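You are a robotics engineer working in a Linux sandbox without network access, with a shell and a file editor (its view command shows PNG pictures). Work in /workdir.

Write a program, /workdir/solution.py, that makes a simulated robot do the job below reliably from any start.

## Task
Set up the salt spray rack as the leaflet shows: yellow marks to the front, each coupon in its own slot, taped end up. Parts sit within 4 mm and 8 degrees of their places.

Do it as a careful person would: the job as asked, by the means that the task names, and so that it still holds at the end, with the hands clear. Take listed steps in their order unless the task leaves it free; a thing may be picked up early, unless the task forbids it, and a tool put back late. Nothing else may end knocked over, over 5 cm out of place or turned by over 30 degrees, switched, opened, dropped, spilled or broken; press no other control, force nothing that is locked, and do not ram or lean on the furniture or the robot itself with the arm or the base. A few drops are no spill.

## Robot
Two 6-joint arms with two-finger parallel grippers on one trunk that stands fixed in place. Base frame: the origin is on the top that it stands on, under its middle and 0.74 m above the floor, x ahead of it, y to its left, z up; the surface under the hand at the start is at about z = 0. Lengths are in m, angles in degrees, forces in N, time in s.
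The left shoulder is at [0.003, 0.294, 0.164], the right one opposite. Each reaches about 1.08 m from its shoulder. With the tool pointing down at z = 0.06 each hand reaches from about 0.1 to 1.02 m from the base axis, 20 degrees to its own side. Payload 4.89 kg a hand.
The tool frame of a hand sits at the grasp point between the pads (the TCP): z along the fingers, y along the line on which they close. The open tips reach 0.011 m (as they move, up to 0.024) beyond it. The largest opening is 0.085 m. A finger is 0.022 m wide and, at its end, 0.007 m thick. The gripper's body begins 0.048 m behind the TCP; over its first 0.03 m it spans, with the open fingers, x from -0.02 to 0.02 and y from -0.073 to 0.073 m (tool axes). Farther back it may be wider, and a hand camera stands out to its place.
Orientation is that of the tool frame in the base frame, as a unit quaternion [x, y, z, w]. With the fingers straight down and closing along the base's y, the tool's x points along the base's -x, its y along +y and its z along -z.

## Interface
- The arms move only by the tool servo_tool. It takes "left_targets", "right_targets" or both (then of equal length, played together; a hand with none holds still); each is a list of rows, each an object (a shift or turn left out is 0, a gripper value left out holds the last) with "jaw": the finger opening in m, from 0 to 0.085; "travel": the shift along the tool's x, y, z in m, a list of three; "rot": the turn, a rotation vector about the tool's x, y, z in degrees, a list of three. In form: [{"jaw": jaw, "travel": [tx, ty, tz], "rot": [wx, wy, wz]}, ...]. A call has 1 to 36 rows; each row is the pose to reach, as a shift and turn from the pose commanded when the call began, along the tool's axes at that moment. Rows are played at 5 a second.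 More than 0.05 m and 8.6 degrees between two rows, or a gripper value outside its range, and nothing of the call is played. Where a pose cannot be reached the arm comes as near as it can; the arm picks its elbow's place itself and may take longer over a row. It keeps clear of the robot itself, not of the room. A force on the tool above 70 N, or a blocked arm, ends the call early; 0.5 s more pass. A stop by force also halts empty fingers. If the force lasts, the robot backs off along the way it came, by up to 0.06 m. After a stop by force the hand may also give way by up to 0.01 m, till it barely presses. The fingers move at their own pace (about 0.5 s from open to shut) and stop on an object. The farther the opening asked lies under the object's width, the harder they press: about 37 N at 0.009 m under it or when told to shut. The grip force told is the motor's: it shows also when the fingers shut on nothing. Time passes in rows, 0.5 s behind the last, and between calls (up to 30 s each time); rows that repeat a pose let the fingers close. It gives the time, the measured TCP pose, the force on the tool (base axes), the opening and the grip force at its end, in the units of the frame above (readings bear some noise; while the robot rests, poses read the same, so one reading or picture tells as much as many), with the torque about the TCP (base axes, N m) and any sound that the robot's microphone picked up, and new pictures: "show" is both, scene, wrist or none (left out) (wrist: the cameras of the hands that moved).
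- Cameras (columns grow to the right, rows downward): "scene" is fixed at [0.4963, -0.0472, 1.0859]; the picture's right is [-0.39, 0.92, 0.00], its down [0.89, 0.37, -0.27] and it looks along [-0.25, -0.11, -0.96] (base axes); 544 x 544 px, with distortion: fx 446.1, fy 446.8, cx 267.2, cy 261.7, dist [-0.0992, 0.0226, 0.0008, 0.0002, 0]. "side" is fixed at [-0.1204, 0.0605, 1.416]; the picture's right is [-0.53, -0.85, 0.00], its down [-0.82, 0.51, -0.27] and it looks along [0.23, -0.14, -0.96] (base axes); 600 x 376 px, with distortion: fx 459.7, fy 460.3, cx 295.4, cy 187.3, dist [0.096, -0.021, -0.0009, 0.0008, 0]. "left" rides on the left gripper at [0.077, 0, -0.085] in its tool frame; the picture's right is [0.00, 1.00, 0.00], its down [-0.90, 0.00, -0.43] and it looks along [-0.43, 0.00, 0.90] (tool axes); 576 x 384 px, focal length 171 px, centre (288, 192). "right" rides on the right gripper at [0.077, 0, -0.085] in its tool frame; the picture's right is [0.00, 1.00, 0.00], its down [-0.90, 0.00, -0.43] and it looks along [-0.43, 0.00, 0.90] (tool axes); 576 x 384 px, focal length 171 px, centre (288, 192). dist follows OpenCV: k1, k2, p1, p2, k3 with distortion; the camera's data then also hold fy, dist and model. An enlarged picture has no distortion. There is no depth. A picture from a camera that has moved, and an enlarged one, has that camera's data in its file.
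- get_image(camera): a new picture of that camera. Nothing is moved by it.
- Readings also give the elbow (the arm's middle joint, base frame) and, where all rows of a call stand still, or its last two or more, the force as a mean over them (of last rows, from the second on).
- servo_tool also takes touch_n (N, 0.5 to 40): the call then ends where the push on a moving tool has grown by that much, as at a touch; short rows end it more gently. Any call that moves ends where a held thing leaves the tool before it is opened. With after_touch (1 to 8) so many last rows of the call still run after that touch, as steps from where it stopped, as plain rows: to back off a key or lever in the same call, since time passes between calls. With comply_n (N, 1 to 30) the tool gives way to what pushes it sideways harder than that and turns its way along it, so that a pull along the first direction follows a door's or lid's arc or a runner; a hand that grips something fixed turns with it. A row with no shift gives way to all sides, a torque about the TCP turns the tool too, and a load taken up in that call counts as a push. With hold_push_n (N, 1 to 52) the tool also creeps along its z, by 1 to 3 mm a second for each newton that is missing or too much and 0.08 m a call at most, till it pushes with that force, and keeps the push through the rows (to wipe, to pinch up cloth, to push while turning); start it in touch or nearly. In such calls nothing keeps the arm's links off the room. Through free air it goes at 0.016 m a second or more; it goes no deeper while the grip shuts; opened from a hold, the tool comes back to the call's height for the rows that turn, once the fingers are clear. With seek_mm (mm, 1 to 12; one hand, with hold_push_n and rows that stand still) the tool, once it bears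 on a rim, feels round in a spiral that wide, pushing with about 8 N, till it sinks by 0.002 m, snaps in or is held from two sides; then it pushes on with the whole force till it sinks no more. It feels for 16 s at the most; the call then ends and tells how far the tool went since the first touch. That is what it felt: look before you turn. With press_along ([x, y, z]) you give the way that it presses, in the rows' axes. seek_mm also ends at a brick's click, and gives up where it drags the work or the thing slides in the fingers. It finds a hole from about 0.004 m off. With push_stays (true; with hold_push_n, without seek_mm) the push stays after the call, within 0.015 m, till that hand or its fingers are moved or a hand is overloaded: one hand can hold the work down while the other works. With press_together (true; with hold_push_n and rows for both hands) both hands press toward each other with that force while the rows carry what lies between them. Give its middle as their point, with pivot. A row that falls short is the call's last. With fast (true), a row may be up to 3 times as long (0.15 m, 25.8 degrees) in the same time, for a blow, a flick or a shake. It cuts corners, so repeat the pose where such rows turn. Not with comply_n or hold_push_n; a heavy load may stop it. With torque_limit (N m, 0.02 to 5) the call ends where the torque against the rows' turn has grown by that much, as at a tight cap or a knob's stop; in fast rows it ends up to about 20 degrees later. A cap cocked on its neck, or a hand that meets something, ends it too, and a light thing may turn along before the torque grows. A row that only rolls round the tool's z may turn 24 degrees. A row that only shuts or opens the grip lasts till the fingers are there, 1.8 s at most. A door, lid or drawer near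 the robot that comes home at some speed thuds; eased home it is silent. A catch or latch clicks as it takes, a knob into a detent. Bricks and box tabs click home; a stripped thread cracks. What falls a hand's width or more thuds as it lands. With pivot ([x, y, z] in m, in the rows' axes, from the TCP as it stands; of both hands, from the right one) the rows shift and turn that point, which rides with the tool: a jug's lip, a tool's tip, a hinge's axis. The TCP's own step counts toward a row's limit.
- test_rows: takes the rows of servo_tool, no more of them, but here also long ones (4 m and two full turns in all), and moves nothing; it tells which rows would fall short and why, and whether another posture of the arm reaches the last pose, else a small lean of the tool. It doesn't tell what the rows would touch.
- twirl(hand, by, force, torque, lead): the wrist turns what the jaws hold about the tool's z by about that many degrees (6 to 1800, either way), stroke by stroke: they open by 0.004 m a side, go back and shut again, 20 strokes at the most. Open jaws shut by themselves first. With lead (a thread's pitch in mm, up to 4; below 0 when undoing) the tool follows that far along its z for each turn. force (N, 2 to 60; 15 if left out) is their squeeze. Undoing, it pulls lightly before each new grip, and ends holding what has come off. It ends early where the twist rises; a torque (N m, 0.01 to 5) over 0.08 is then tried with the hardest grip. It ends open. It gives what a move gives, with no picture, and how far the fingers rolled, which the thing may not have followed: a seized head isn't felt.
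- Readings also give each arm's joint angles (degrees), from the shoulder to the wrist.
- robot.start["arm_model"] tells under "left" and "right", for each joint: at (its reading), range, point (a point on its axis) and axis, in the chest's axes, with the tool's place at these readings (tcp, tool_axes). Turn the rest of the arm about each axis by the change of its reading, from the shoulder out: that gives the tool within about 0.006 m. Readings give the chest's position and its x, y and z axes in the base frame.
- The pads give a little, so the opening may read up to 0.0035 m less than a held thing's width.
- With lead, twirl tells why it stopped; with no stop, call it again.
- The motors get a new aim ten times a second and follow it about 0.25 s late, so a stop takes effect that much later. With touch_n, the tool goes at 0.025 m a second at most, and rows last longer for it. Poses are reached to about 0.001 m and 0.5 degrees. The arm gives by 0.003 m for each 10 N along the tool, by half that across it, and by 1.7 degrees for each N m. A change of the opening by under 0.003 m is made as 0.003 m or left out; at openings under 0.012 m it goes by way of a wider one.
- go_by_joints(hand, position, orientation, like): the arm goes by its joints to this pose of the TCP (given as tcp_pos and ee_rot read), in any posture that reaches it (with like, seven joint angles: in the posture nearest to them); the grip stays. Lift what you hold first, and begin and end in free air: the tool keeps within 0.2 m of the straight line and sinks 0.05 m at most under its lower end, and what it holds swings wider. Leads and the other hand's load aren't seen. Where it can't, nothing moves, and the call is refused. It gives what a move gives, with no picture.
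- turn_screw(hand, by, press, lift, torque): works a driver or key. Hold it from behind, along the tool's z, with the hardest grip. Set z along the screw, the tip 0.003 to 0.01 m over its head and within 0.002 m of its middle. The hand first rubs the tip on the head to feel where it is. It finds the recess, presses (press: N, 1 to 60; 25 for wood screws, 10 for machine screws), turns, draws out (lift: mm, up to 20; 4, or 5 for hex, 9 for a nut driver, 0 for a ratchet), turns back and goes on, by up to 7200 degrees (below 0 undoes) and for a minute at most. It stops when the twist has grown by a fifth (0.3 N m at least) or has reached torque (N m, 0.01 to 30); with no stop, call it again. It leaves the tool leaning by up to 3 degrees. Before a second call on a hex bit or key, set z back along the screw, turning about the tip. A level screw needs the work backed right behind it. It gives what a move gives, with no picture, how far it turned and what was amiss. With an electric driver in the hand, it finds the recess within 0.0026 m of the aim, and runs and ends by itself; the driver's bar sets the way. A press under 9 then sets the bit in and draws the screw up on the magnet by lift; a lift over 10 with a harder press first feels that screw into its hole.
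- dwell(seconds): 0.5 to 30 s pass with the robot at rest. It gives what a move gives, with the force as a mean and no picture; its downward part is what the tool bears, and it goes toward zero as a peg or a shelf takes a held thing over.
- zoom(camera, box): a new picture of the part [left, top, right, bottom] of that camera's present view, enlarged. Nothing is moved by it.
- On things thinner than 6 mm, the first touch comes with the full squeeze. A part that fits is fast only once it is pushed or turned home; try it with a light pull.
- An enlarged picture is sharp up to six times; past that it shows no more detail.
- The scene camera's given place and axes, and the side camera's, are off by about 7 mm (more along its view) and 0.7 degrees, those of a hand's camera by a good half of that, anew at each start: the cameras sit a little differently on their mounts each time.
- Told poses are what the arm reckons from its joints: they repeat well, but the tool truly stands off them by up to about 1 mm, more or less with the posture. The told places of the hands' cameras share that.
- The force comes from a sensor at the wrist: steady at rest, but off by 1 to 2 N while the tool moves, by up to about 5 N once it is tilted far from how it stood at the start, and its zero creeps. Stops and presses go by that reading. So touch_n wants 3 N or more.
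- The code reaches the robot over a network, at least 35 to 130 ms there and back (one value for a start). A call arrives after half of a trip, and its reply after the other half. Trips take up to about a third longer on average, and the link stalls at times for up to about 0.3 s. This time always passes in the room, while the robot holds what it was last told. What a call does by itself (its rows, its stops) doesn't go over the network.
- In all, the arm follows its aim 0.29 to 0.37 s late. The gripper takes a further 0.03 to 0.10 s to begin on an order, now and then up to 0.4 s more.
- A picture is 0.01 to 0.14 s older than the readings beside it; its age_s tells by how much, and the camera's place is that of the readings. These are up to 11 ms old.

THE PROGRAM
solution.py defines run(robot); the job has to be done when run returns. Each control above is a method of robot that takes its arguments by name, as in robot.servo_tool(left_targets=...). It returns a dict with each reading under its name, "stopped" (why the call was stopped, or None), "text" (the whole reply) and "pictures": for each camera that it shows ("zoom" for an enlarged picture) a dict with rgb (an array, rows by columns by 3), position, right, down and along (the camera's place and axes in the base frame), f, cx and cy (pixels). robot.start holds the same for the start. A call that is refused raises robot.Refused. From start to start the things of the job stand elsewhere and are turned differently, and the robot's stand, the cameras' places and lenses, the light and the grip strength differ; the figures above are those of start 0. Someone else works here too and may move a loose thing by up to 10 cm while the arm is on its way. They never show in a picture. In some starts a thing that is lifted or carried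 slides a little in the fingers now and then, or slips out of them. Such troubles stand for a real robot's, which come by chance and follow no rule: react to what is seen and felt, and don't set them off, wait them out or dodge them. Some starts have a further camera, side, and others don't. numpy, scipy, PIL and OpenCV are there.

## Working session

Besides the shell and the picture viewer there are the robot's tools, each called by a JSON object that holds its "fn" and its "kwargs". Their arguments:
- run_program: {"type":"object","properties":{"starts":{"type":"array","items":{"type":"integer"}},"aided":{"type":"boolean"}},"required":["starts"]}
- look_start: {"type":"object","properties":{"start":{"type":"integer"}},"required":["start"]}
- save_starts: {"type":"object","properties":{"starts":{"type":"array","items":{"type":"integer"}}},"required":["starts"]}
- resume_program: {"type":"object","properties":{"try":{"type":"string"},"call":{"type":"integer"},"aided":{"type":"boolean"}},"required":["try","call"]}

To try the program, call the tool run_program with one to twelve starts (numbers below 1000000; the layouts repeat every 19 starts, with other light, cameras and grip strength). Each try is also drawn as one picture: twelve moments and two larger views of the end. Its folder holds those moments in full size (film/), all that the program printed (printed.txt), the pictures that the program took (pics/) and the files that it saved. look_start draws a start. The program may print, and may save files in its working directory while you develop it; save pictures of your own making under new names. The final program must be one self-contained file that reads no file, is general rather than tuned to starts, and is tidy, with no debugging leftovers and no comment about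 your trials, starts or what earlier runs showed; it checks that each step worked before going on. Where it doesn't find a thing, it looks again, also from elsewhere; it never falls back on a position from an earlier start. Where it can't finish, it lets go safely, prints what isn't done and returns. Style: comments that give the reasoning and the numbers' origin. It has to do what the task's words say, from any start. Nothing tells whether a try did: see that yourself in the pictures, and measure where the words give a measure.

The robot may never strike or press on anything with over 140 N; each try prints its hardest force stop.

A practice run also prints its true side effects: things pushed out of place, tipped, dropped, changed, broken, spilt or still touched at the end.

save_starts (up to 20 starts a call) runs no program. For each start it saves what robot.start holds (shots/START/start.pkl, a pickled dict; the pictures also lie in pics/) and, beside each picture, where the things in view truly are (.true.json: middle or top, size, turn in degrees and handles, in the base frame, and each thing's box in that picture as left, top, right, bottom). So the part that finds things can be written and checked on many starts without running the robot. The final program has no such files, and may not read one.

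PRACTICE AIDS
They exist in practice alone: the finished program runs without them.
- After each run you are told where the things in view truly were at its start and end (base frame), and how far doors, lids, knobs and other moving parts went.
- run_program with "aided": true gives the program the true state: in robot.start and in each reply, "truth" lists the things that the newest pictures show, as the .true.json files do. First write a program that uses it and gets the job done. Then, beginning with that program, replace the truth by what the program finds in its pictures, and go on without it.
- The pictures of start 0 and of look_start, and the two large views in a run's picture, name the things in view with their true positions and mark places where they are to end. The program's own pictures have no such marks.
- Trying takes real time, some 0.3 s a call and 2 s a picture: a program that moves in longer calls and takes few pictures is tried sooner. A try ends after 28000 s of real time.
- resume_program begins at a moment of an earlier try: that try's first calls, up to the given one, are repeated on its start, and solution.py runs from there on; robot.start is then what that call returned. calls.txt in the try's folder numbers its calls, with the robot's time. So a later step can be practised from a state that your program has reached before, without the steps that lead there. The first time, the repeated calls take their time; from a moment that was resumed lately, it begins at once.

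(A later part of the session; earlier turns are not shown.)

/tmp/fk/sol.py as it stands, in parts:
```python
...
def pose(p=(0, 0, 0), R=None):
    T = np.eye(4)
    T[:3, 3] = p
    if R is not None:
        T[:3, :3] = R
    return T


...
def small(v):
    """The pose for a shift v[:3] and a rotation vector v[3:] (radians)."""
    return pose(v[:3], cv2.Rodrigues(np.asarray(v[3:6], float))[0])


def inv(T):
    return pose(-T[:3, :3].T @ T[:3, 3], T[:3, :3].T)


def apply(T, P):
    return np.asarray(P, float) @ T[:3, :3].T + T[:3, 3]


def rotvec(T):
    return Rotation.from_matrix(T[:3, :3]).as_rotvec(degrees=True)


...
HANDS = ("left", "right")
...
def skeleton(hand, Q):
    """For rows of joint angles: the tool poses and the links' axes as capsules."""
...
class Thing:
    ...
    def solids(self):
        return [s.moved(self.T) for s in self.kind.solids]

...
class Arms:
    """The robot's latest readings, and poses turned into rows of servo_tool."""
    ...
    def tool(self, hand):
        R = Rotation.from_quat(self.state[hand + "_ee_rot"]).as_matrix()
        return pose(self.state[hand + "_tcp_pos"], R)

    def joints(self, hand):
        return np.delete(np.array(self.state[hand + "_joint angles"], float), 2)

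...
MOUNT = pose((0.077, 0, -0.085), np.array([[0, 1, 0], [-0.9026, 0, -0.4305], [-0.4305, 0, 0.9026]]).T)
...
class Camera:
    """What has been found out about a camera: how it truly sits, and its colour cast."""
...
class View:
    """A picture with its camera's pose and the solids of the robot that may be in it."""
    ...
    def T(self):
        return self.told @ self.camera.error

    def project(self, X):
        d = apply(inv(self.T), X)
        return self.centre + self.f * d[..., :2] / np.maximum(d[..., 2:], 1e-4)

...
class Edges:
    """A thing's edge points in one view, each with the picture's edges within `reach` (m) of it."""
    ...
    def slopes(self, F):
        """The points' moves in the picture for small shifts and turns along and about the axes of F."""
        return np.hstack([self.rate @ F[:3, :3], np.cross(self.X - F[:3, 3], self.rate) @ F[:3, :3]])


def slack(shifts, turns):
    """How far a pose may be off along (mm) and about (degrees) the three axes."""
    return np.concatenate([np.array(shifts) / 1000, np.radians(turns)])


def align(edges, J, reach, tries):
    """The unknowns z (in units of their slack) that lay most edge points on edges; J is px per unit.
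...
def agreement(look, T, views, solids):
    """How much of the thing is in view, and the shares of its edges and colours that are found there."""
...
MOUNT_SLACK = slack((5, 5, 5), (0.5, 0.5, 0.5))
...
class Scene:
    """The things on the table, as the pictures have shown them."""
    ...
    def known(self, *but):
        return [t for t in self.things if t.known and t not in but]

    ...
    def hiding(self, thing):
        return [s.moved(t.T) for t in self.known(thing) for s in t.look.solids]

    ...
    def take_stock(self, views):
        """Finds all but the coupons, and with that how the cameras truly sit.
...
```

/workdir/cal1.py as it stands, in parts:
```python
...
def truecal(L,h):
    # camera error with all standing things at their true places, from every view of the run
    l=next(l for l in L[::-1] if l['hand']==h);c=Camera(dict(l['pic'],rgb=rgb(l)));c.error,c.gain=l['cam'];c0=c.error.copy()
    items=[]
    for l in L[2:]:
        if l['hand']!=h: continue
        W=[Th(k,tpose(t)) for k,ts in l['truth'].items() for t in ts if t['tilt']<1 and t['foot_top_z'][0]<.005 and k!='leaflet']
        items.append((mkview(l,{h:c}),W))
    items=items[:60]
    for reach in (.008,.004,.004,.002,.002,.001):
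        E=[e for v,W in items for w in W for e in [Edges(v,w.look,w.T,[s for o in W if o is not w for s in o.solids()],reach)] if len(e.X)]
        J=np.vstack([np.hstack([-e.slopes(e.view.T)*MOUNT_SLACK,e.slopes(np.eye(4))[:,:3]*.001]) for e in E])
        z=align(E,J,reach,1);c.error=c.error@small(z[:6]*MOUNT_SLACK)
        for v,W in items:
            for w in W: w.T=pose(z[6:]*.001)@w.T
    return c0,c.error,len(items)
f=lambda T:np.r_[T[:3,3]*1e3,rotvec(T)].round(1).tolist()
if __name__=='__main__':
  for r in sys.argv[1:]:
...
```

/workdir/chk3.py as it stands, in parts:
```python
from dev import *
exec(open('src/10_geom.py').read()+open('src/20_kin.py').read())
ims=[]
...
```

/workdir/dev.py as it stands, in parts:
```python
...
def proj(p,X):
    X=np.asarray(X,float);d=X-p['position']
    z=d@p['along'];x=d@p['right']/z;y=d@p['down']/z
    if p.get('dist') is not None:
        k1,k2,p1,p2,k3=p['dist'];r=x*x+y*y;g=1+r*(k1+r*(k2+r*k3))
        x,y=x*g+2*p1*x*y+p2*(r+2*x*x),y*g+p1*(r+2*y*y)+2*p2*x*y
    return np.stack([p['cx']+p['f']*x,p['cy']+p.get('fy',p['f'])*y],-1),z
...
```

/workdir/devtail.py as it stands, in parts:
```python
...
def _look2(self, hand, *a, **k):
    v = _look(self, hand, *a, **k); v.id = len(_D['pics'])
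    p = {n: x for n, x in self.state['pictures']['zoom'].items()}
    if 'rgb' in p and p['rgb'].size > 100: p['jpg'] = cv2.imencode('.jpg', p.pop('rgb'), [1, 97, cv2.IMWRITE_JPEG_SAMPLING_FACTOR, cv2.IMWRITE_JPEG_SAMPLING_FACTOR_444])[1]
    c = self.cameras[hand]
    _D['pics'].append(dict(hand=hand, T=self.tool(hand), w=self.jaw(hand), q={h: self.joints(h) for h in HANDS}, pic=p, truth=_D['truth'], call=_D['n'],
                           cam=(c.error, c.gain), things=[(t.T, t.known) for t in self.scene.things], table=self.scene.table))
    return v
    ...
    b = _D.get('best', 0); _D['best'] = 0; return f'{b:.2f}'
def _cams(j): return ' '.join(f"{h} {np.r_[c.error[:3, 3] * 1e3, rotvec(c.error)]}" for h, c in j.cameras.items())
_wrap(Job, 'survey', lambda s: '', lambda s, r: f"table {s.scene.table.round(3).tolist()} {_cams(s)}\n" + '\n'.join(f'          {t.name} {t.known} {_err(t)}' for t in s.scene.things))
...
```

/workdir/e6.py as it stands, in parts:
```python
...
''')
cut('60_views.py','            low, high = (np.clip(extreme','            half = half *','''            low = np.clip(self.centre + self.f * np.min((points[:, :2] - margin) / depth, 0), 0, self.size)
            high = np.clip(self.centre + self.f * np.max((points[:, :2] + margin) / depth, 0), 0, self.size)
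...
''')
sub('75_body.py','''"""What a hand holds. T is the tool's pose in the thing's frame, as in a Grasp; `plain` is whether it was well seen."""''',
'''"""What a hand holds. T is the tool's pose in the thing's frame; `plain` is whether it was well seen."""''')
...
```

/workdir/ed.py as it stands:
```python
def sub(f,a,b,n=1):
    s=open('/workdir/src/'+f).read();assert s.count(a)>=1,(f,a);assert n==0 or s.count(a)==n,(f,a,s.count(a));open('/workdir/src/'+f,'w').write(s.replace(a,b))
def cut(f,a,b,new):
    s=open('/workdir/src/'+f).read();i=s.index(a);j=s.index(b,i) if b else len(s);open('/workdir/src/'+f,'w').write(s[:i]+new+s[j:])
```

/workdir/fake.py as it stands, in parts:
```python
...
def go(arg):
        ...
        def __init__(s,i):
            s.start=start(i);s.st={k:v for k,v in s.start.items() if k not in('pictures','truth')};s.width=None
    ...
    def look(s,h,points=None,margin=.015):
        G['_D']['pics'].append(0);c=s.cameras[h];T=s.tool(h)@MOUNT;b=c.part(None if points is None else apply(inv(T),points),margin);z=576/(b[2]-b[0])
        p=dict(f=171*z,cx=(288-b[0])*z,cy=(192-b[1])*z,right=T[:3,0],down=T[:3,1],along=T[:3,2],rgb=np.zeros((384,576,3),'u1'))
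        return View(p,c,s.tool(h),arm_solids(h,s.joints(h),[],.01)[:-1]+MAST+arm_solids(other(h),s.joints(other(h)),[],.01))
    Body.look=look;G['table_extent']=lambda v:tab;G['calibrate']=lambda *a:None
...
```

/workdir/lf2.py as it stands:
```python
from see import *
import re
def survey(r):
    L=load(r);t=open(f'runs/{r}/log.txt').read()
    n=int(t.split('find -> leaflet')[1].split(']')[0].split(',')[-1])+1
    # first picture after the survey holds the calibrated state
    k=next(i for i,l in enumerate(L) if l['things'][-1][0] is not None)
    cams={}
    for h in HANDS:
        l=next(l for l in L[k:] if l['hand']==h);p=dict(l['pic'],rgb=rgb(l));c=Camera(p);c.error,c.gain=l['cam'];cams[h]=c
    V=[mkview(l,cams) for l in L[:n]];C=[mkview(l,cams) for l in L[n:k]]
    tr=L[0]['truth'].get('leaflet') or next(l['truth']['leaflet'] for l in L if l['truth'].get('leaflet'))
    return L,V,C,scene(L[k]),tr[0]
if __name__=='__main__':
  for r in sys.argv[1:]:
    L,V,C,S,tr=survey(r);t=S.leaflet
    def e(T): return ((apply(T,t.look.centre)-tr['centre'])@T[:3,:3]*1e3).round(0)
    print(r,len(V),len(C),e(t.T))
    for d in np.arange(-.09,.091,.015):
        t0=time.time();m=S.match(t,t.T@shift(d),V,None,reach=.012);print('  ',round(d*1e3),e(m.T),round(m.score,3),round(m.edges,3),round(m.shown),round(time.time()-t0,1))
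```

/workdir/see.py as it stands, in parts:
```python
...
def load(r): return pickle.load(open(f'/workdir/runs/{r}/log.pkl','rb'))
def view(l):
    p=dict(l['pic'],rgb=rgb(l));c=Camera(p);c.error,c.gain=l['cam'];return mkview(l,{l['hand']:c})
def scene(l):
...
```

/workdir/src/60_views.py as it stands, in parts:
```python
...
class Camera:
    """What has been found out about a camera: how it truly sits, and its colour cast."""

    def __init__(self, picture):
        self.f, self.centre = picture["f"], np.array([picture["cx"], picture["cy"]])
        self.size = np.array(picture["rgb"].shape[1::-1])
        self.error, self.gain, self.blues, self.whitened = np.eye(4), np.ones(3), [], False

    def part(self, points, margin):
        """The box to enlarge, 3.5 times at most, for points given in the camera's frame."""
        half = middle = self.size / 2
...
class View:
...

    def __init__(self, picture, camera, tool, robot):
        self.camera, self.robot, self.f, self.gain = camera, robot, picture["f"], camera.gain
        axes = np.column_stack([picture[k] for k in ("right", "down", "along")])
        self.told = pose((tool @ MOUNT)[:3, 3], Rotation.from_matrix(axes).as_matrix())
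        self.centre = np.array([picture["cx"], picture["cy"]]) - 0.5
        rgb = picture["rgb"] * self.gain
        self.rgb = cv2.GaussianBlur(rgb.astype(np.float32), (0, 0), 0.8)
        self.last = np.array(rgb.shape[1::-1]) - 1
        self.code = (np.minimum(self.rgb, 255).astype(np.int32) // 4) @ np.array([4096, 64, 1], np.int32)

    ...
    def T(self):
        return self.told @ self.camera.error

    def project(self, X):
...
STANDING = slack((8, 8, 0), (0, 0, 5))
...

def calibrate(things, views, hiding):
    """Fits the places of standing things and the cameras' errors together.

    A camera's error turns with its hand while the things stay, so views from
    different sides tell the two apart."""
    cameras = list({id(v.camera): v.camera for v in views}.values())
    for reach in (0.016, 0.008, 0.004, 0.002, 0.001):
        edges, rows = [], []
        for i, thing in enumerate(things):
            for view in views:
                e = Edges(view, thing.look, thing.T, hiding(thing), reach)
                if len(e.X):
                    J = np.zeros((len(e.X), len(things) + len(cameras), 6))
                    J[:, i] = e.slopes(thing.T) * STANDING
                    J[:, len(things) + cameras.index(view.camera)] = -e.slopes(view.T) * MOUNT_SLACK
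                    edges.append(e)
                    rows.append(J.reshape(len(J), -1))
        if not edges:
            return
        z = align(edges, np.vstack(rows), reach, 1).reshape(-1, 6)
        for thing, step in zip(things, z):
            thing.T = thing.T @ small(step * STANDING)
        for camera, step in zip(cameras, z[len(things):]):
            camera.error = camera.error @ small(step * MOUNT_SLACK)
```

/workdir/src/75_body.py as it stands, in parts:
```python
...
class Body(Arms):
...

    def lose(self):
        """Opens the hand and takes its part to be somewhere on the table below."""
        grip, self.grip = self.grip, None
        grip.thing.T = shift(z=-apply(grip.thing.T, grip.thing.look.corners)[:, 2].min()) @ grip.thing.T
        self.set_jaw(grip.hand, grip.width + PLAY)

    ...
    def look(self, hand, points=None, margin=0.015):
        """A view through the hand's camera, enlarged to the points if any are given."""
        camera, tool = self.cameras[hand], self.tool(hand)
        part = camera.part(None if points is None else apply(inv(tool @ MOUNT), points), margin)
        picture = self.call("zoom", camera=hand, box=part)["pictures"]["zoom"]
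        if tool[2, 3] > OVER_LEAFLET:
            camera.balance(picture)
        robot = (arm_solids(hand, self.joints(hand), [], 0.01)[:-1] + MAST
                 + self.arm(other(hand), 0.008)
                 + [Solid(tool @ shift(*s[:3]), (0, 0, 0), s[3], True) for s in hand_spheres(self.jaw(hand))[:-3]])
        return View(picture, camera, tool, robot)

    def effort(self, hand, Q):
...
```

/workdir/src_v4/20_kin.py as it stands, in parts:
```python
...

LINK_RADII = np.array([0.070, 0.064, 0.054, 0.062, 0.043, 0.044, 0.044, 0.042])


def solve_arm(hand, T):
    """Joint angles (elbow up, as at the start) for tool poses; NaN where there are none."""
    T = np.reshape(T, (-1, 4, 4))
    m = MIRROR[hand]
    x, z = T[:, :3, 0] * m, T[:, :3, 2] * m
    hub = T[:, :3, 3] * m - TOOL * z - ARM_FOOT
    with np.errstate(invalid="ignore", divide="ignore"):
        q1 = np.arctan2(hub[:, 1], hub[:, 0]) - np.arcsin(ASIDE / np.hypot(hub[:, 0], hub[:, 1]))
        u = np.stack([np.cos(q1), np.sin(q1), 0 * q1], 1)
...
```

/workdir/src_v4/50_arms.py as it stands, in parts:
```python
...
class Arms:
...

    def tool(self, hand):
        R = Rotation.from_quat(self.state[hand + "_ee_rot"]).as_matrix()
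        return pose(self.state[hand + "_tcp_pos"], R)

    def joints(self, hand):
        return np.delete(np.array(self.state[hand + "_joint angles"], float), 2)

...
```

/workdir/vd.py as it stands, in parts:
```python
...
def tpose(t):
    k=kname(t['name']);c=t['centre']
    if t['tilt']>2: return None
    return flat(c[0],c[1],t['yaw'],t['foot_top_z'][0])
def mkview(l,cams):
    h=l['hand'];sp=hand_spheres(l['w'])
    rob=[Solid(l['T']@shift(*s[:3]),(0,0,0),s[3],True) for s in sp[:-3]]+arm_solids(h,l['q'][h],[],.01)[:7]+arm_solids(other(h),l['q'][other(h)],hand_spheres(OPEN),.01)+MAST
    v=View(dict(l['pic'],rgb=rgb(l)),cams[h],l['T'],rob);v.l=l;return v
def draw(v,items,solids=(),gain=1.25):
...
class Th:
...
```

```bash
cd /workdir && export OMP_NUM_THREADS=1 && cat > cal4.py <<'E'
from cal1 import *
L=load(sys.argv[1]);h=sys.argv[2]
print('told mount',[ (np.round((apply(inv(l['T']),l['pic']['position']))*1e3,1).tolist(), f(inv(l['T']@MOUNT)@pose(l['pic']['position'],np.column_stack([l['pic'][k] for k in ('right','down','along')])))[3:]) for l in L if l['hand']==h][:4])
l=next(l for l in L[::-1] if l['hand']==h);c=Camera(dict(l['pic'],rgb=rgb(l)));c.error,c.gain=l['cam']
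items=[]
for i,l in enumerate(L[:int(sys.argv[3])]):
    if l['hand']!=h or i<2: continue
    W=[Th(k,tpose(t)) for k,ts in l['truth'].items() for t in ts if t['tilt']<1 and t['foot_top_z'][0]<.02 and k!='leaflet']
    items.append((i,mkview(l,{h:c}),W))
def edges(v,W,reach): return [e for w in W for e in [Edges(v,w.look,w.T,[s for o in W if o is not w for s in o.solids()],reach)] if len(e.X)]
for rep in range(2):
  for reach in (.008,.004,.004,.002,.002,.001):
    E=[e for i,v,W in items for e in edges(v,W,reach)]
    z=align(E,np.vstack([-e.slopes(e.view.T)*MOUNT_SLACK for e in E]),reach,12 if reach>.003 else 1);c.error=c.error@small(z*MOUNT_SLACK)
  print(f(c.error))
e0=c.error.copy();P=slack((5,5,5),(0,0,0))
for i,v,W in items:
    c.error=e0
    s0=np.mean([agreement(w.look,w.T,[v],[])[1] for w in W if agreement(w.look,w.T,[v],[])[0]>20] or [0])
    try:
      for reach in (.008,.004,.002,.001):
        E=edges(v,W,reach);z=align(E,np.vstack([-e.slopes(v.T)*P for e in E]),reach,12);c.error=c.error@small(z*P)
    except ValueError: continue
    d=(c.error-e0)[:3,3]*1e3
    print(i,'cam',d.round(1),'world',(v.T[:3,:3]@d).round(1),'q',v.l['q'][h].round(),'z',round(v.T[2,3],2),sum(len(e.X) for e in E),round(s0,2),round(np.mean([agreement(w.look,w.T,[v],[])[1] for w in W if agreement(w.look,w.T,[v],[])[0]>20] or [0]),2))
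E
python3 cal4.py 024_start3817 left 60
```

```text
told mount [([76.6, -1.0, -84.0], [0.0, -0.1, 0.0]), ([76.8, -0.5, -83.6], [0.0, -0.0, -0.1]), ([75.8, 0.1, -84.4], [0.0, -0.1, 0.0]), ([75.7, -0.1, -84.2], [-0.0, -0.1, 0.1])]
[-0.8, -2.2, 2.2, -0.4, 0.0, -0.3]
[-0.8, -2.2, 2.2, -0.4, 0.0, -0.3]
2 cam [-2.5 -1.6 -1.6] world [ 1.  -2.2  2.4] q [-26.  -9. 103.  55.  66.  13.] z 0.44 1217 0.39 0.6
3 cam [ 0.3 -0.2  4.8] world [ 0.3 -0.5 -4.7] q [ -26.  -15.   91.   83.  105. -117.] z 0.55 622 0.4 0.43
7 cam [-3.4  1.3 -1.1] world [-1.5 -3.1  1.7] q [-28. -25. 108.  65. 116. -75.] z 0.46 73 0.45 0.63
8 cam [ 2.8 -1.2  1.3] world [ 2.2 -2.2 -1.4] q [ -28.    5.   88.   66.   71. -160.] z 0.34 1672 0.22 0.48
9 cam [-2.3 -2.5 -3.5] world [-0.2 -2.8  4. ] q [-26.  -4.  84.  40.  87.   3.] z 0.52 1275 0.35 0.5
15 cam [2.4 1.9 4.2] world [-2.3 -2.3 -4. ] q [ -7.  -4.  92. 115.  69. 159.] z 0.55 150 0.61 0.69
16 cam [ 3.7 -3.7  0.6] world [-3.   1.4 -4.1] q [ 81. -46. 115.  90. 108.  98.] z 0.47 1200 0.35 0.5
17 cam [-0.2  0.1  1.9] world [-0.8  0.2 -1.8] q [ 88. -22.  99.  73.  95. -85.] z 0.49 784 0.48 0.56
18 cam [ 0.8  1.4 -0.4] world [-1.4  0.   0.9] q [ 30.  37.  35.  70.  96. 165.] z 0.46 466 0.44 0.55
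19 cam [ 1.6 -4.5  1.6] world [-2.9  3.  -2.8] q [76. 26. 40. 49. 98. 70.] z 0.52 2014 0.28 0.46
20 cam [ 1.7  0.7 -1.1] world [-0.5  1.9  0.9] q [ 69.  26.  79. 134. 124.  54.] z 0.32 123 0.43 0.56
22 cam [-2.4 -2.2 -1. ] world [ 0.6 -3.3  0.5] q [-111.  -37.  106.   68.  121.  -59.] z 0.54 90 0.3 0.62
28 cam [-1.7  1.4  1.4] world [ 1.  -2.4  0.1] q [-33. -30. 131.  69.  79. -57.] z 0.29 695 0.35 0.52
29 cam [ 0.7 -1.8 -0.4] world [-1.8 -0.8  0.3] q [ 21.  -3. 112.  75.  94.  67.] z 0.29 449 0.35 0.5
30 cam [-0.5 -1.9  0.4] world [-1.7 -0.2 -1. ] q [  2.   2. 107.  91. 118.  19.] z 0.31 749 0.29 0.48
31 cam [-0.1  1.   1.2] world [ 0.4 -1.4 -0.7] q [-26.  17.  86.  70.  94. -80.] z 0.31 943 0.28 0.48
40 cam [-0.2  0.1  3.5] world [ 0.1 -0.3 -3.5] q [ 64.   5. 130. 145.  62. 111.] z 0.23 200 0.65 0.71
41 cam [-0.2  0.1  1.3] world [ 0.1 -0.1 -1.3] q [ 64.   5. 130. 145.  62. 111.] z 0.23 192 0.69 0.75
42 cam [-0.   0.7  1.4] world [ 0.5  0.4 -1.4] q [ 70.  21. 129. 163.  63. 118.] z 0.14 106 0.53 0.67
44 cam [-1.3 -0.1  1. ] world [-1.3  0.  -1. ] q [ 47. -23. 146.  99. 108. -33.] z 0.2 196 0.38 0.42
45 cam [-0.8  0.5  1.8] world [-0.8 -0.5 -1.9] q [ 47. -23. 146.  99. 108. -33.] z 0.2 496 0.29 0.36
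46 cam [-2.5  0.5  3.1] world [-2.5 -0.4 -3.1] q [ 47. -18. 148. 104. 108. -33.] z 0.17 158 0.43 0.48
47 cam [-2.3  0.5  2.7] world [-2.2 -0.5 -2.8] q [ 48. -16. 149. 108. 108. -33.] z 0.16 138 0.43 0.48
49 cam [-1.5  0.2  2.1] world [-1.5 -0.1 -2.2] q [ 48. -18. 148. 105. 108. -32.] z 0.17 160 0.41 0.47
51 cam [-2.7  0.   2.9] world [-2.6 -0.1 -2.9] q [ 47. -20. 149. 105. 108. -34.] z 0.17 159 0.39 0.45
53 cam [-1.2 -0.2  0.8] world [-1.2  0.1 -0.8] q [ 52. -19. 138.  94. 106. -30.] z 0.23 466 0.39 0.5
54 cam [-0.4 -1.2  0.7] world [-0.8  0.6 -1.1] q [ 55. -20. 131.  96. 104.  19.] z 0.26 521 0.45 0.55
55 cam [0.1 0.8 0.7] world [-0.4 -0.9 -0.5] q [ 33.  -7. 123.  83.  88. -71.] z 0.24 506 0.34 0.57
56 cam [ 3.8 -0.3  3. ] world [-4.4  1.  -1.7] q [ 50. -11. 123.  80. 101. 163.] z 0.2 476 0.47 0.53
```

```bash
cd /workdir && export OMP_NUM_THREADS=1 && cat > cal5.py <<'E'
from cal1 import *
def lensfit(r,h,n=70,verbose=False):
    L=load(r)
    l=next(l for l in L[::-1] if l['hand']==h);c=Camera(dict(l['pic'],rgb=rgb(l)));c.error,c.gain=l['cam']
    if verbose: print({k:v for k,v in l['pic'].items() if k!='jpg'}); print({k:v for k,v in next(l for l in L if l['hand']==h)['pic'].items() if k!='jpg'})
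    items=[]
    for i,l in enumerate(L[:n]):
        if l['hand']!=h or i<2: continue
        W=[Th(k,tpose(t)) for k,ts in l['truth'].items() for t in ts if t['tilt']<1 and t['foot_top_z'][0]<.02 and k!='leaflet']
        items.append((i,mkview(l,{h:c}),W))
    def edges(v,W,reach): return [e for w in W for e in [Edges(v,w.look,w.T,[s for o in W if o is not w for s in o.solids()],reach)] if len(e.X)]
    sc=lambda:np.mean([agreement(w.look,w.T,[v for _,v,_ in items if v is vv],[])[1] for _,vv,W in items for w in W if agreement(w.look,w.T,[vv],[])[0]>20])
    s0=sc();F=1;e0=c.error
    for reach in (.008,.004,.004,.002,.002,.001):
        E=[e for i,v,W in items for e in edges(v,W,reach)]
        def J(e):
            d=apply(inv(e.view.T),e.X)*(1,1,0)@e.view.T[:3,:3].T
            return np.column_stack([-e.slopes(e.view.T)*MOUNT_SLACK,np.sum(e.rate*d,1)*.01])
        z=align(E,np.vstack([J(e) for e in E]),reach,12 if reach>.003 else 1);c.error=c.error@small(z[:6]*MOUNT_SLACK)
        F*=1+.01*z[6]
        for _,v,_ in items: v.f*=1+.01*z[6]
    print(r,h,'was',f(e0),'now',f(c.error),'f%',round((F-1)*100,2),round(s0,2),round(sc(),2),flush=True)
if __name__=='__main__':
  for r in sys.argv[1:]:
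    for h in HANDS: lensfit(r,h,verbose=len(sys.argv)==2)
E
python3 cal5.py 024_start3817
```

```text
{'position': array([0.058 , 0.1733, 0.3394]), 'right': array([-0.5537,  0.8327,  0.0039]), 'down': array([0.5037, 0.3313, 0.7978]), 'along': array([ 0.663 ,  0.4438, -0.6029]), 'f': 512.0, 'cx': 327.0, 'cy': 402.0, 'age_s': 0.049}
{'position': array([0.3722, 0.4657, 0.4837]), 'right': array([0.0028, 1.    , 0.0047]), 'down': array([ 0.9021, -0.0045,  0.4316]), 'along': array([ 0.4316,  0.003 , -0.9021]), 'f': 170.7, 'cx': 288.0, 'cy': 192.0, 'age_s': 0.035}
024_start3817 left was [-1.7, 1.5, 0.6, 0.1, 0.1, -0.2] now [1.2, -1.9, 5.7, -0.3, -0.2, -0.3] f% -1.23 0.28 0.36
{'position': array([0.4296, 0.3084, 0.1791]), 'right': array([-0.9436, -0.3311, -0.003 ]), 'down': array([-0.1672,  0.4684,  0.8676]), 'along': array([-0.2859,  0.8191, -0.4973]), 'f': 595.7, 'cx': 300.2, 'cy': 380.5, 'age_s': 0.031}
{'position': array([0.3108, 0.0255, 0.4843]), 'right': array([ 0.0011,  1.    , -0.0004]), 'down': array([ 0.9031, -0.0009,  0.4295]), 'along': array([ 0.4295, -0.0009, -0.9031]), 'f': 170.7, 'cx': 288.0, 'cy': 192.0, 'age_s': 0.051}
024_start3817 right was [0.3, 1.8, -5.9, -0.3, 0.1, 0.0] now [0.2, 2.4, -6.9, -0.3, 0.1, 0.0] f% 0.26 0.52 0.54
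```

```bash
cd /workdir && export OMP_NUM_THREADS=1 && cat > cal6.py <<'E'
from cal1 import *
def gen(r,h,use,n=70):
    L=load(r)
    l=next(l for l in L[::-1] if l['hand']==h);c=Camera(dict(l['pic'],rgb=rgb(l)));c.error,c.gain=l['cam']
    items=[]
    for i,l in enumerate(L[:n]):
        if l['hand']!=h or i<2: continue
        W=[Th(k,tpose(t)) for k,ts in l['truth'].items() for t in ts if t['tilt']<1 and t['foot_top_z'][0]<.02 and k!='leaflet']
        v=mkview(l,{h:c});v.t0=v.told.copy();v.q=l['q'][h];v.f0=v.f;items.append((i,v,W))
    P=np.zeros(3+6+6)  # f, fy, k1, joints, base
    def proj(v,X,P=P):
        T=v.T;d=apply(inv(T),X);p=d[...,:2]/np.maximum(d[...,2:],1e-4)
        return v.centre+v.f0*p*(1+P[0])*(1,1+P[1])*(1+P[2]*np.sum(p*p,-1,keepdims=True).clip(0,4))
    View.project=proj
    def told(v,P): 
        A,B=skeleton(h,[v.q,v.q+P[3:9]])[0];return small(P[9:])@B@inv(A)@v.t0
    S=np.array([.01,.01,.02]+[.3]*6+[.003]*3+[.005]*3)*np.array([('f' in use),('y' in use),('k' in use)]+[('j' in use)]*6+[('b' in use)]*6)
    def edges(v,W,reach): return [e for w in W for e in [Edges(v,w.look,w.T,[s for o in W if o is not w for s in o.solids()],reach)] if len(e.X)]
    sc=lambda:np.mean([agreement(w.look,w.T,[vv],[])[1] for _,vv,W in items for w in W if agreement(w.look,w.T,[vv],[])[0]>20])
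    for reach in (.008,.006,.004,.004,.002,.002,.001):
        E=[e for i,v,W in items for e in edges(v,W,reach)]
        def J(e):
            v=e.view;cols=[];u0=v.project(e.X)
            # the picture direction
            A=np.stack([(v.project(e.X+d)-u0)/1e-5 for d in 1e-5*np.eye(3)],-1);out=np.einsum('nij,nj->ni',np.linalg.pinv(A.transpose(0,2,1)),e.rate)
            t=v.told
            for k in range(len(P)):
                if not S[k]: cols.append(0*u0[:,0]);continue
                Q=P.copy();Q[k]+=S[k]*.01;v.told=told(v,Q);cols.append(np.sum((proj(v,e.X,Q)-u0)*out,1)/.01);v.told=t
            return np.column_stack([-e.slopes(v.T)*MOUNT_SLACK,*cols])
        z=align(E,np.vstack([J(e) for e in E]),reach,12 if reach>.003 else 1);c.error=c.error@small(z[:6]*MOUNT_SLACK)
        P+=z[6:]*S
        for _,v,_ in items: v.told=told(v,P)
    print(r,h,use,f(c.error),(P[:3]*100).round(2),P[3:9].round(2),(P[9:]*1e3).round(1),round(sc(),2),flush=True)
if __name__=='__main__':
  for use in sys.argv[3:]: gen(sys.argv[1],sys.argv[2],use)
E
(python3 cal6.py 024_start3817 left - fy fk fyk > o1.txt &  python3 cal6.py 024_start3817 left j b jb fykjb > o2.txt; wait); cat o1.txt o2.txt
```

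```text
024_start3817 left - [-1.0, -1.0, 3.3, 0.0, 0.2, 0.0] [0. 0. 0.] [0. 0. 0. 0. 0. 0.] [0. 0. 0. 0. 0. 0.] 0.34
024_start3817 left fy [-0.2, -1.8, 4.4, -0.2, -0.1, -0.2] [-1.19  0.39  0.  ] [0. 0. 0. 0. 0. 0.] [0. 0. 0. 0. 0. 0.] 0.36
024_start3817 left fk [1.2, -2.0, 5.0, -0.3, -0.2, -0.2] [-0.65  0.   -0.77] [0. 0. 0. 0. 0. 0.] [0. 0. 0. 0. 0. 0.] 0.36
024_start3817 left fyk [1.2, -1.9, 5.0, -0.3, -0.2, -0.3] [-0.7   0.07 -0.75] [0. 0. 0. 0. 0. 0.] [0. 0. 0. 0. 0. 0.] 0.36
024_start3817 left j [0.0, -1.5, 3.2, -0.1, -0.2, 0.3] [0. 0. 0.] [-0.19  0.07 -0.01 -0.1  -0.27  0.26] [0. 0. 0. 0. 0. 0.] 0.49
024_start3817 left b [-1.3, -1.7, 4.5, 0.0, 0.2, -0.0] [0. 0. 0.] [0. 0. 0. 0. 0. 0.] [-0.6 -0.7  1.8  0.   3.1 -1.4] 0.37
024_start3817 left jb [-0.4, -1.4, 3.3, -0.1, -0.1, 0.0] [0. 0. 0.] [-0.1  -0.03  0.03 -0.11 -0.28  0.  ] [1.  0.  0.1 1.4 1.7 1.1] 0.5
024_start3817 left fykjb [-0.4, -1.4, 3.1, -0.1, -0.1, 0.1] [ 0.06  0.09 -0.01] [-0.1  -0.01  0.03 -0.11 -0.28  0.03] [1.  0.  0.1 1.1 1.4 1.2] 0.5
```

```bash
cd /workdir && export OMP_NUM_THREADS=1 && (for r in 3800 3801 3803 3804 ; do for h in left right; do python3 cal6.py 024_start$r $h - j; done; done > o1.txt &  for r in 3807 3809 3814 3816; do for h in left right; do python3 cal6.py 024_start$r $h - j; done; done > o2.txt; wait); cat o1.txt o2.txt | sed 's/\[0. 0. 0.\] //; s/\[0. 0. 0. 0. 0. 0.\]//g'
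```

```text
024_start3800 left - [-2.2, 2.0, -0.8, -0.1, -0.1, -0.0]   0.53
024_start3800 left j [-1.2, 2.3, -1.0, -0.1, -0.4, 0.5] [-0.02 -0.03  0.08  0.04 -0.03  0.56]  0.53
024_start3800 right - [0.6, 2.8, 1.3, 0.5, 0.3, -0.5]   0.49
024_start3800 right j [0.4, 2.5, 1.5, 0.5, 0.4, -0.6] [-0.   -0.01 -0.04 -0.03  0.    0.1 ]  0.5
024_start3801 left - [1.3, -2.2, 8.3, 0.5, 0.1, -0.1]   0.46
024_start3801 left j [0.8, -2.2, 8.7, 0.5, 0.1, -0.1] [-0.03 -0.02 -0.05 -0.04  0.02 -0.07]  0.46
024_start3801 right - [-2.8, -1.4, 0.5, 0.1, -0.4, -0.0]   0.5
024_start3801 right j [-3.1, -1.1, 0.6, 0.1, -0.3, 0.0] [-0.02  0.04 -0.    0.08 -0.06 -0.07]  0.53
024_start3803 left - [2.1, -3.1, 4.5, 0.1, -0.1, 0.3]   0.5
024_start3803 left j [2.2, -2.8, 4.2, 0.1, -0.1, 0.2] [-0.   -0.02  0.06  0.02  0.05 -0.08]  0.52
024_start3803 right - [3.8, -0.7, -0.4, 0.5, 0.3, -0.1]   0.46
024_start3803 right j [5.3, -1.1, -0.2, 0.4, -0.1, 0.7] [ 0.   -0.03  0.01  0.02 -0.05 -0.84]  0.48
024_start3804 left - [1.4, -0.7, 2.4, 0.1, -0.1, -0.5]   0.46
024_start3804 left j [1.6, -1.1, 2.7, 0.0, -0.1, -0.4] [-0.08 -0.04 -0.03 -0.03 -0.1  -0.09]  0.48
024_start3804 right - [-1.7, -0.4, -7.9, -0.1, -0.1, 0.2]   0.5
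024_start3804 right j [-2.3, -1.2, -7.7, -0.2, 0.1, -0.3] [-0.02  0.   -0.06 -0.06  0.04  0.5 ]  0.52
024_start3807 left - [-3.2, -1.7, 5.9, -0.1, 0.3, 0.2]   0.48
024_start3807 left j [-2.5, -1.6, 6.0, -0.1, 0.2, 0.5] [ 0.04 -0.04  0.04  0.04 -0.03  0.37]  0.5
024_start3807 right - [-5.7, 3.4, 2.2, -0.2, -0.2, 0.4]   0.61
024_start3807 right j [-6.1, 3.7, 2.1, -0.2, -0.2, 0.3] [ 0.04 -0.11  0.12  0.1  -0.02  0.16]  0.63
024_start3809 left - [0.7, -0.6, 1.2, -0.0, 0.3, -0.2]   0.49
024_start3809 left j [1.5, -0.4, 0.6, -0.1, 0.1, 0.1] [0.03 0.03 0.06 0.06 0.07 0.32]  0.52
024_start3809 right - [-1.3, 3.7, -1.3, 0.2, 0.1, -0.2]   0.44
024_start3809 right j [-1.4, 3.3, -1.1, 0.2, 0.1, -0.1] [-0.03 -0.04 -0.04 -0.01 -0.04 -0.1 ]  0.46
024_start3814 left - [-0.2, -1.8, 8.5, 0.3, 0.6, -0.1]   0.52
024_start3814 left j [-0.3, -2.3, 8.6, 0.2, 0.5, 0.2] [ 0.03  0.04 -0.09 -0.    0.02  0.4 ]  0.55
024_start3814 right - [-3.1, 3.0, -6.4, 0.2, 0.5, -0.2]   0.51
024_start3814 right j [-2.0, 2.8, -6.3, 0.2, 0.2, 0.4] [-0.01 -0.04  0.02  0.05 -0.02 -0.74]  0.52
024_start3816 left - [0.7, -2.4, 10.6, 0.2, 0.2, 0.1]   0.45
024_start3816 left j [0.7, -3.2, 10.9, 0.2, 0.2, 0.1] [-0.07  0.   -0.04  0.03  0.02  0.02]  0.53
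024_start3816 right - [4.1, 1.5, -9.5, -0.2, -0.2, -0.1]   0.51
024_start3816 right j [4.3, 1.0, -9.2, -0.2, -0.3, 0.2] [-0.   -0.06 -0.03 -0.02 -0.02 -0.41]  0.52
```

```bash
cd /workdir && export OMP_NUM_THREADS=1 && rm -rf src_v5 && cp -r src src_v5 && python3 - <<'E'
from ed import *
sub('20_kin.py','''LINK_RADII = np.array([0.070, 0.064, 0.054, 0.062, 0.043, 0.044, 0.044, 0.042])
''','''LINK_RADII = np.array([0.070, 0.064, 0.054, 0.062, 0.043, 0.044, 0.044, 0.042])
# The tool stands off its told pose by up to a millimetre: that is about this much at a joint (degrees).
JOINT_SLACK = 0.1


def twists(hand, q):
    """The tool's shift and turn about the base's origin for the slack of each joint but the last."""
    T = skeleton(hand, q + JOINT_SLACK * np.eye(6, k=-1))[0]
    D = T[1:] @ inv(T[0])
    return np.hstack([D[:, :3, 3], Rotation.from_matrix(D[:, :3, :3]).as_rotvec()])
''')
sub('60_views.py','''    """What has been found out about a camera: how it truly sits, and its colour cast."""
''','''    """What has been found out about a camera: how it truly sits, how far off its arm's joints read (in units
    of their slack), and its colour cast."""
''')
sub('60_views.py','''        self.error, self.gain, self.blues, self.whitened = np.eye(4), np.ones(3), [], False
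''','''        self.error, self.joint_errors = np.eye(4), np.zeros(5)
        self.gain, self.blues, self.whitened = np.ones(3), [], False
''')
sub('60_views.py','''    def __init__(self, picture, camera, tool, robot):
        self.camera, self.robot, self.f, self.gain = camera, robot, picture["f"], camera.gain
''','''    def __init__(self, picture, camera, tool, twists, robot):
        self.camera, self.twists, self.robot, self.f, self.gain = camera, twists, robot, picture["f"], camera.gain
''')
sub('60_views.py','''        return self.told @ self.camera.error
''','''        return small(self.camera.joint_errors @ self.twists) @ self.told @ self.camera.error
''')
cut('60_views.py','def calibrate(things',None,'''def calibrate(things, views, hiding):
    """Fits the places of standing things and the errors of cameras and joints together.

    These errors move with the arm while the things stay, so views from different sides tell them apart."""
    cameras = list({id(v.camera): v.camera for v in views}.values())
    for reach in (0.016, 0.008, 0.004, 0.002, 0.001):
        edges, rows = [], []
        for i, thing in enumerate(things):
            for view in views:
                e = Edges(view, thing.look, thing.T, hiding(thing), reach)
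                if len(e.X):
                    of_things, of_cameras = np.zeros((len(things), 6, len(e.X))), np.zeros((len(cameras), 11, len(e.X)))
                    of_things[i] = (e.slopes(thing.T) * STANDING).T
                    of_cameras[cameras.index(view.camera)] = -np.vstack([(e.slopes(view.T) * MOUNT_SLACK).T,
                                                                         view.twists @ e.slopes(np.eye(4)).T])
                    edges.append(e)
                    rows.append(np.vstack([*of_things, *of_cameras]).T)
        if not edges:
            return
        z = align(edges, np.vstack(rows), reach, 1)
        for thing, step in zip(things, z[:6 * len(things)].reshape(-1, 6)):
            thing.T = thing.T @ small(step * STANDING)
        for camera, step in zip(cameras, z[6 * len(things):].reshape(-1, 11)):
            camera.error = camera.error @ small(step[:6] * MOUNT_SLACK)
            camera.joint_errors = camera.joint_errors + step[6:]
''')
sub('75_body.py','''    def lose(self):
''','''    def tool(self, hand):
        """The tool's true pose, as far as the errors of the joints are known."""
        return small(self.cameras[hand].joint_errors @ twists(hand, self.joints(hand))) @ super().tool(hand)

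    def lose(self):
''')
sub('75_body.py','''        return View(picture, camera, tool, robot)
''','''        return View(picture, camera, super().tool(hand), twists(hand, self.joints(hand)), robot)
''')
s=open('vd.py').read().replace("cams[h],l['T'],rob)","cams[h],l['T'],twists(h,l['q'][h]),rob)");open('vd.py','w').write(s)
s=open('see.py').read().replace("c.error,c.gain=l['cam'];return","c.error,c.gain=l['cam'];c.joint_errors=l.get('je',np.zeros(5));return");open('see.py','w').write(s)
s=open('lf2.py').read().replace("c.error,c.gain=l['cam'];cams","c.error,c.gain=l['cam'];c.joint_errors=l.get('je',np.zeros(5));cams");open('lf2.py','w').write(s)
s=open('devtail.py').read().replace("T=self.tool(hand), w=","T=Arms.tool(self, hand), je=c.joint_errors, w=").replace("rotvec(c.error)]}\"","rotvec(c.error)]} {(c.joint_errors * 10).round().astype(int)}\"");open('devtail.py','w').write(s)
s=open('fake.py').read().replace("View(p,c,s.tool(h),arm","View(p,c,s.tool(h),np.zeros((5,6)),arm");open('fake.py','w').write(s)
E
cat > cal7.py <<'E'
# replays the survey's calibration with and without joint errors, and judges both by later close views
from cal1 import *
import vd
def later(L,k,cams,h):
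    out=[];P=slack((3,3,3),(0,0,0));c=cams[h];e0=c.error.copy()
    ls=[l for l in L[k:] if l['hand']==h and l['T'][2,3]<.22]
    for l in ls[::max(1,len(ls)//14)]:
        W=[Th(kk,tpose(t)) for kk,ts in l['truth'].items() for t in ts if t['tilt']<1 and t['foot_top_z'][0]<.02 and kk!='leaflet']
        v=mkview(l,cams);c.error=e0;T0=v.T
        try:
          for reach in (.006,.003,.001):
            E=[e for w in W for e in [Edges(v,w.look,w.T,[s for o in W if o is not w for s in o.solids()],reach)] if len(e.X)]
            z=align(E,np.vstack([-e.slopes(v.T)*P for e in E]),reach,12);c.error=c.error@small(z*P)
          if sum(len(e.X) for e in E)>150: out.append((v.T-T0)[:3,3]*1e3)
        except ValueError: pass
        c.error=e0
    out=np.array(out)
    return f"{np.median(out,0).round(1)} mad {np.median(np.abs(out-np.median(out,0)),0).round(1)}" if len(out) else '-'
def one(r,js):
    L,V,C,S0,tr=survey(r);k=len(V)+len(C);cams={v.l['hand']:v.camera for v in V}
    t=open(f'runs/{r}/log.txt').read()
    n2=next(i for i,l in enumerate(L) if l['things'][1][0] is not None and np.any(l['cam'][0]!=np.eye(4)))
    allv=V+C;nc=[i for i,l in enumerate(L[:k]) if i and any(not np.array_equal(a[0],b[0]) for a,b in zip(l['things'],L[i-1]['things']))]
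    for j in js:
        vd.JOINT_SLACK=j
        for v in allv: v.twists=twists(v.l['hand'],v.l['q'][v.l['hand']]);v.__dict__.pop('unblocked',None)
        for c in cams.values(): c.error=np.eye(4);c.joint_errors=np.zeros(5)
        S=Scene();S.table=S0.table
        for n in nc[:2]: S.take_stock(allv[:n])
        calibrate(S.known(),allv,S.hiding)
        for h in HANDS: print(r[4:],j,h[0],len(S.known()),f(cams[h].error),(cams[h].joint_errors*j).round(2),later(L,k,cams,h),flush=True)
if __name__=='__main__':
    for r in sys.argv[2:]: one(r,eval(sys.argv[1]))
E
(python3 cal7.py "1e-6,.1" 024_start3817 024_start3800 024_start3801 > o1.txt & python3 cal7.py "1e-6,.1" 024_start3816 024_start3803 024_start3804 > o2.txt; wait); cat o1.txt o2.txt
```

```text
Still running in the background as job /tmp/bash_jobs.1000/4803c5985e43 (pid 10469).
```

```bash
cd /workdir && cat o1.txt o2.txt; cat /tmp/bash_jobs.1000/4803c5985e43/stderr | tail
```

```text
start3817 1e-06 l 10 [-1.3, 1.3, 0.5, 0.1, 0.1, -0.2] [-0.  0.  0. -0. -0.] [-1.  -0.3 -3.5] mad [0.4 0.7 0.5]
start3817 1e-06 r 10 [0.3, 1.9, -5.9, -0.3, 0.1, 0.0] [ 0. -0. -0.  0. -0.] [ 0.1 -0.2  0.1] mad [0.2 0.2 0.4]
start3817 0.1 l 10 [-0.3, -1.3, 3.2, -0.1, -0.0, 0.0] [-0.18 -0.01  0.08 -0.05 -0.27] [0.7 0.1 0.2] mad [0.2 0.4 0.4]
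start3817 0.1 r 10 [0.4, 1.9, -6.0, -0.3, 0.1, 0.0] [0.04 0.   0.01 0.02 0.03] [ 0.5 -0.2  0.1] mad [0.2 0.2 0.4]
start3800 1e-06 l 10 [-2.1, 2.2, -0.9, -0.1, -0.1, -0.1] [ 0.  0.  0. -0. -0.] [-0.  -0.  -0.1] mad [0.2 0.1 0.1]
start3800 1e-06 r 10 [1.0, 2.6, 1.4, 0.5, 0.3, -0.5] [-0. -0. -0.  0.  0.] [ 0.2 -0.2  0.1] mad [0.2 0.1 0.2]
start3800 0.1 l 10 [-1.9, 2.3, -1.1, -0.1, -0.2, -0.0] [-0.03 -0.03  0.05  0.01 -0.02] [-0.1 -0.3 -0.2] mad [0.1 0.1 0.2]
start3800 0.1 r 10 [0.6, 2.5, 1.7, 0.5, 0.3, -0.5] [-0.02  0.04 -0.08 -0.04  0.01] [-0.3 -0.1  0.1] mad [0.3 0.1 0.2]
start3801 1e-06 l 10 [0.8, -1.8, 8.7, 0.5, 0.1, -0.1] [ 0.  0.  0. -0.  0.] [0.5 0.2 0.6] mad [0.3 0.2 0.2]
start3801 1e-06 r 10 [-3.5, -1.6, 0.4, 0.1, -0.3, -0.0] [-0. -0. -0.  0. -0.] [-0.2  0.2 -0.1] mad [0.3 0.4 0.2]
start3801 0.1 l 10 [0.9, -2.0, 8.9, 0.5, 0.1, -0.1] [-0.05 -0.06  0.04 -0.    0.03] [ 0.2 -0.2  0.8] mad [0.2 0.2 0.3]
start3801 0.1 r 10 [-3.5, -1.3, 0.6, 0.1, -0.3, -0.0] [ 0.01  0.03 -0.02  0.04 -0.04] [-0.2 -0.1  0.1] mad [0.3 0.3 0.4]
start3816 1e-06 l 10 [0.8, -2.9, 11.0, 0.2, 0.2, 0.0] [-0. -0. -0.  0.  0.] [ 1.  -0.   0.3] mad [0.2 0.3 0.1]
start3816 1e-06 r 10 [3.4, 0.6, -9.2, -0.3, -0.1, -0.1] [ 0.  0.  0. -0. -0.] [0.2 0.6 0.7] mad [0.2 0.3 0.3]
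start3816 0.1 l 10 [0.5, -3.1, 10.8, 0.2, 0.2, 0.1] [-0.09 -0.    0.01  0.04  0.01] [ 0.1 -0.3  0.3] mad [0.2 0.2 0.1]
start3816 0.1 r 10 [3.4, 1.7, -9.1, -0.1, -0.1, -0.1] [ 0.04 -0.03 -0.04 -0.02 -0.03] [0.2 0.  0.4] mad [0.2 0.2 0.5]
start3803 1e-06 l 10 [2.1, -2.5, 4.7, 0.2, -0.1, 0.3] [ 0.  0.  0. -0.  0.] [-0.2  0.4  0.4] mad [0.2 0.2 0.3]
start3803 1e-06 r 10 [4.4, -1.0, -0.4, 0.4, 0.2, -0.0] [-0.  0. -0.  0.  0.] [ 0.1  0.5 -0. ] mad [0.1 0.1 0.1]
start3803 0.1 l 10 [2.2, -2.5, 4.4, 0.2, -0.2, 0.3] [0.02 0.03 0.01 0.02 0.04] [-0.2  0.2  0.5] mad [0.2 0.2 0.3]
start3803 0.1 r 10 [4.4, -1.2, -0.3, 0.4, 0.2, -0.0] [-0.01  0.02 -0.06 -0.03 -0.01] [-0.3  0.4 -0. ] mad [0.2 0.2 0.1]
start3804 1e-06 l 10 [1.4, -1.3, 2.6, 0.0, -0.0, -0.4] [-0. -0.  0.  0. -0.] [ 0.5 -0.3  0.2] mad [0.1 0.2 0.2]
start3804 1e-06 r 10 [-1.8, -1.0, -7.9, -0.2, -0.1, 0.2] [-0.  0.  0. -0.  0.] [ 0.3 -0.2  0.3] mad [0.1 0.2 0.3]
start3804 0.1 l 10 [1.4, -0.8, 2.8, 0.1, -0.1, -0.3] [-0.07 -0.06  0.03  0.01 -0.06] [-0.  -0.1  0.2] mad [0.1 0.3 0.3]
start3804 0.1 r 10 [-2.1, -1.2, -7.8, -0.2, -0.1, 0.2] [-0.03  0.08 -0.15 -0.1  -0.  ] [-0.2 -0.2  0.3] mad [0.1 0.4 0.6]
```

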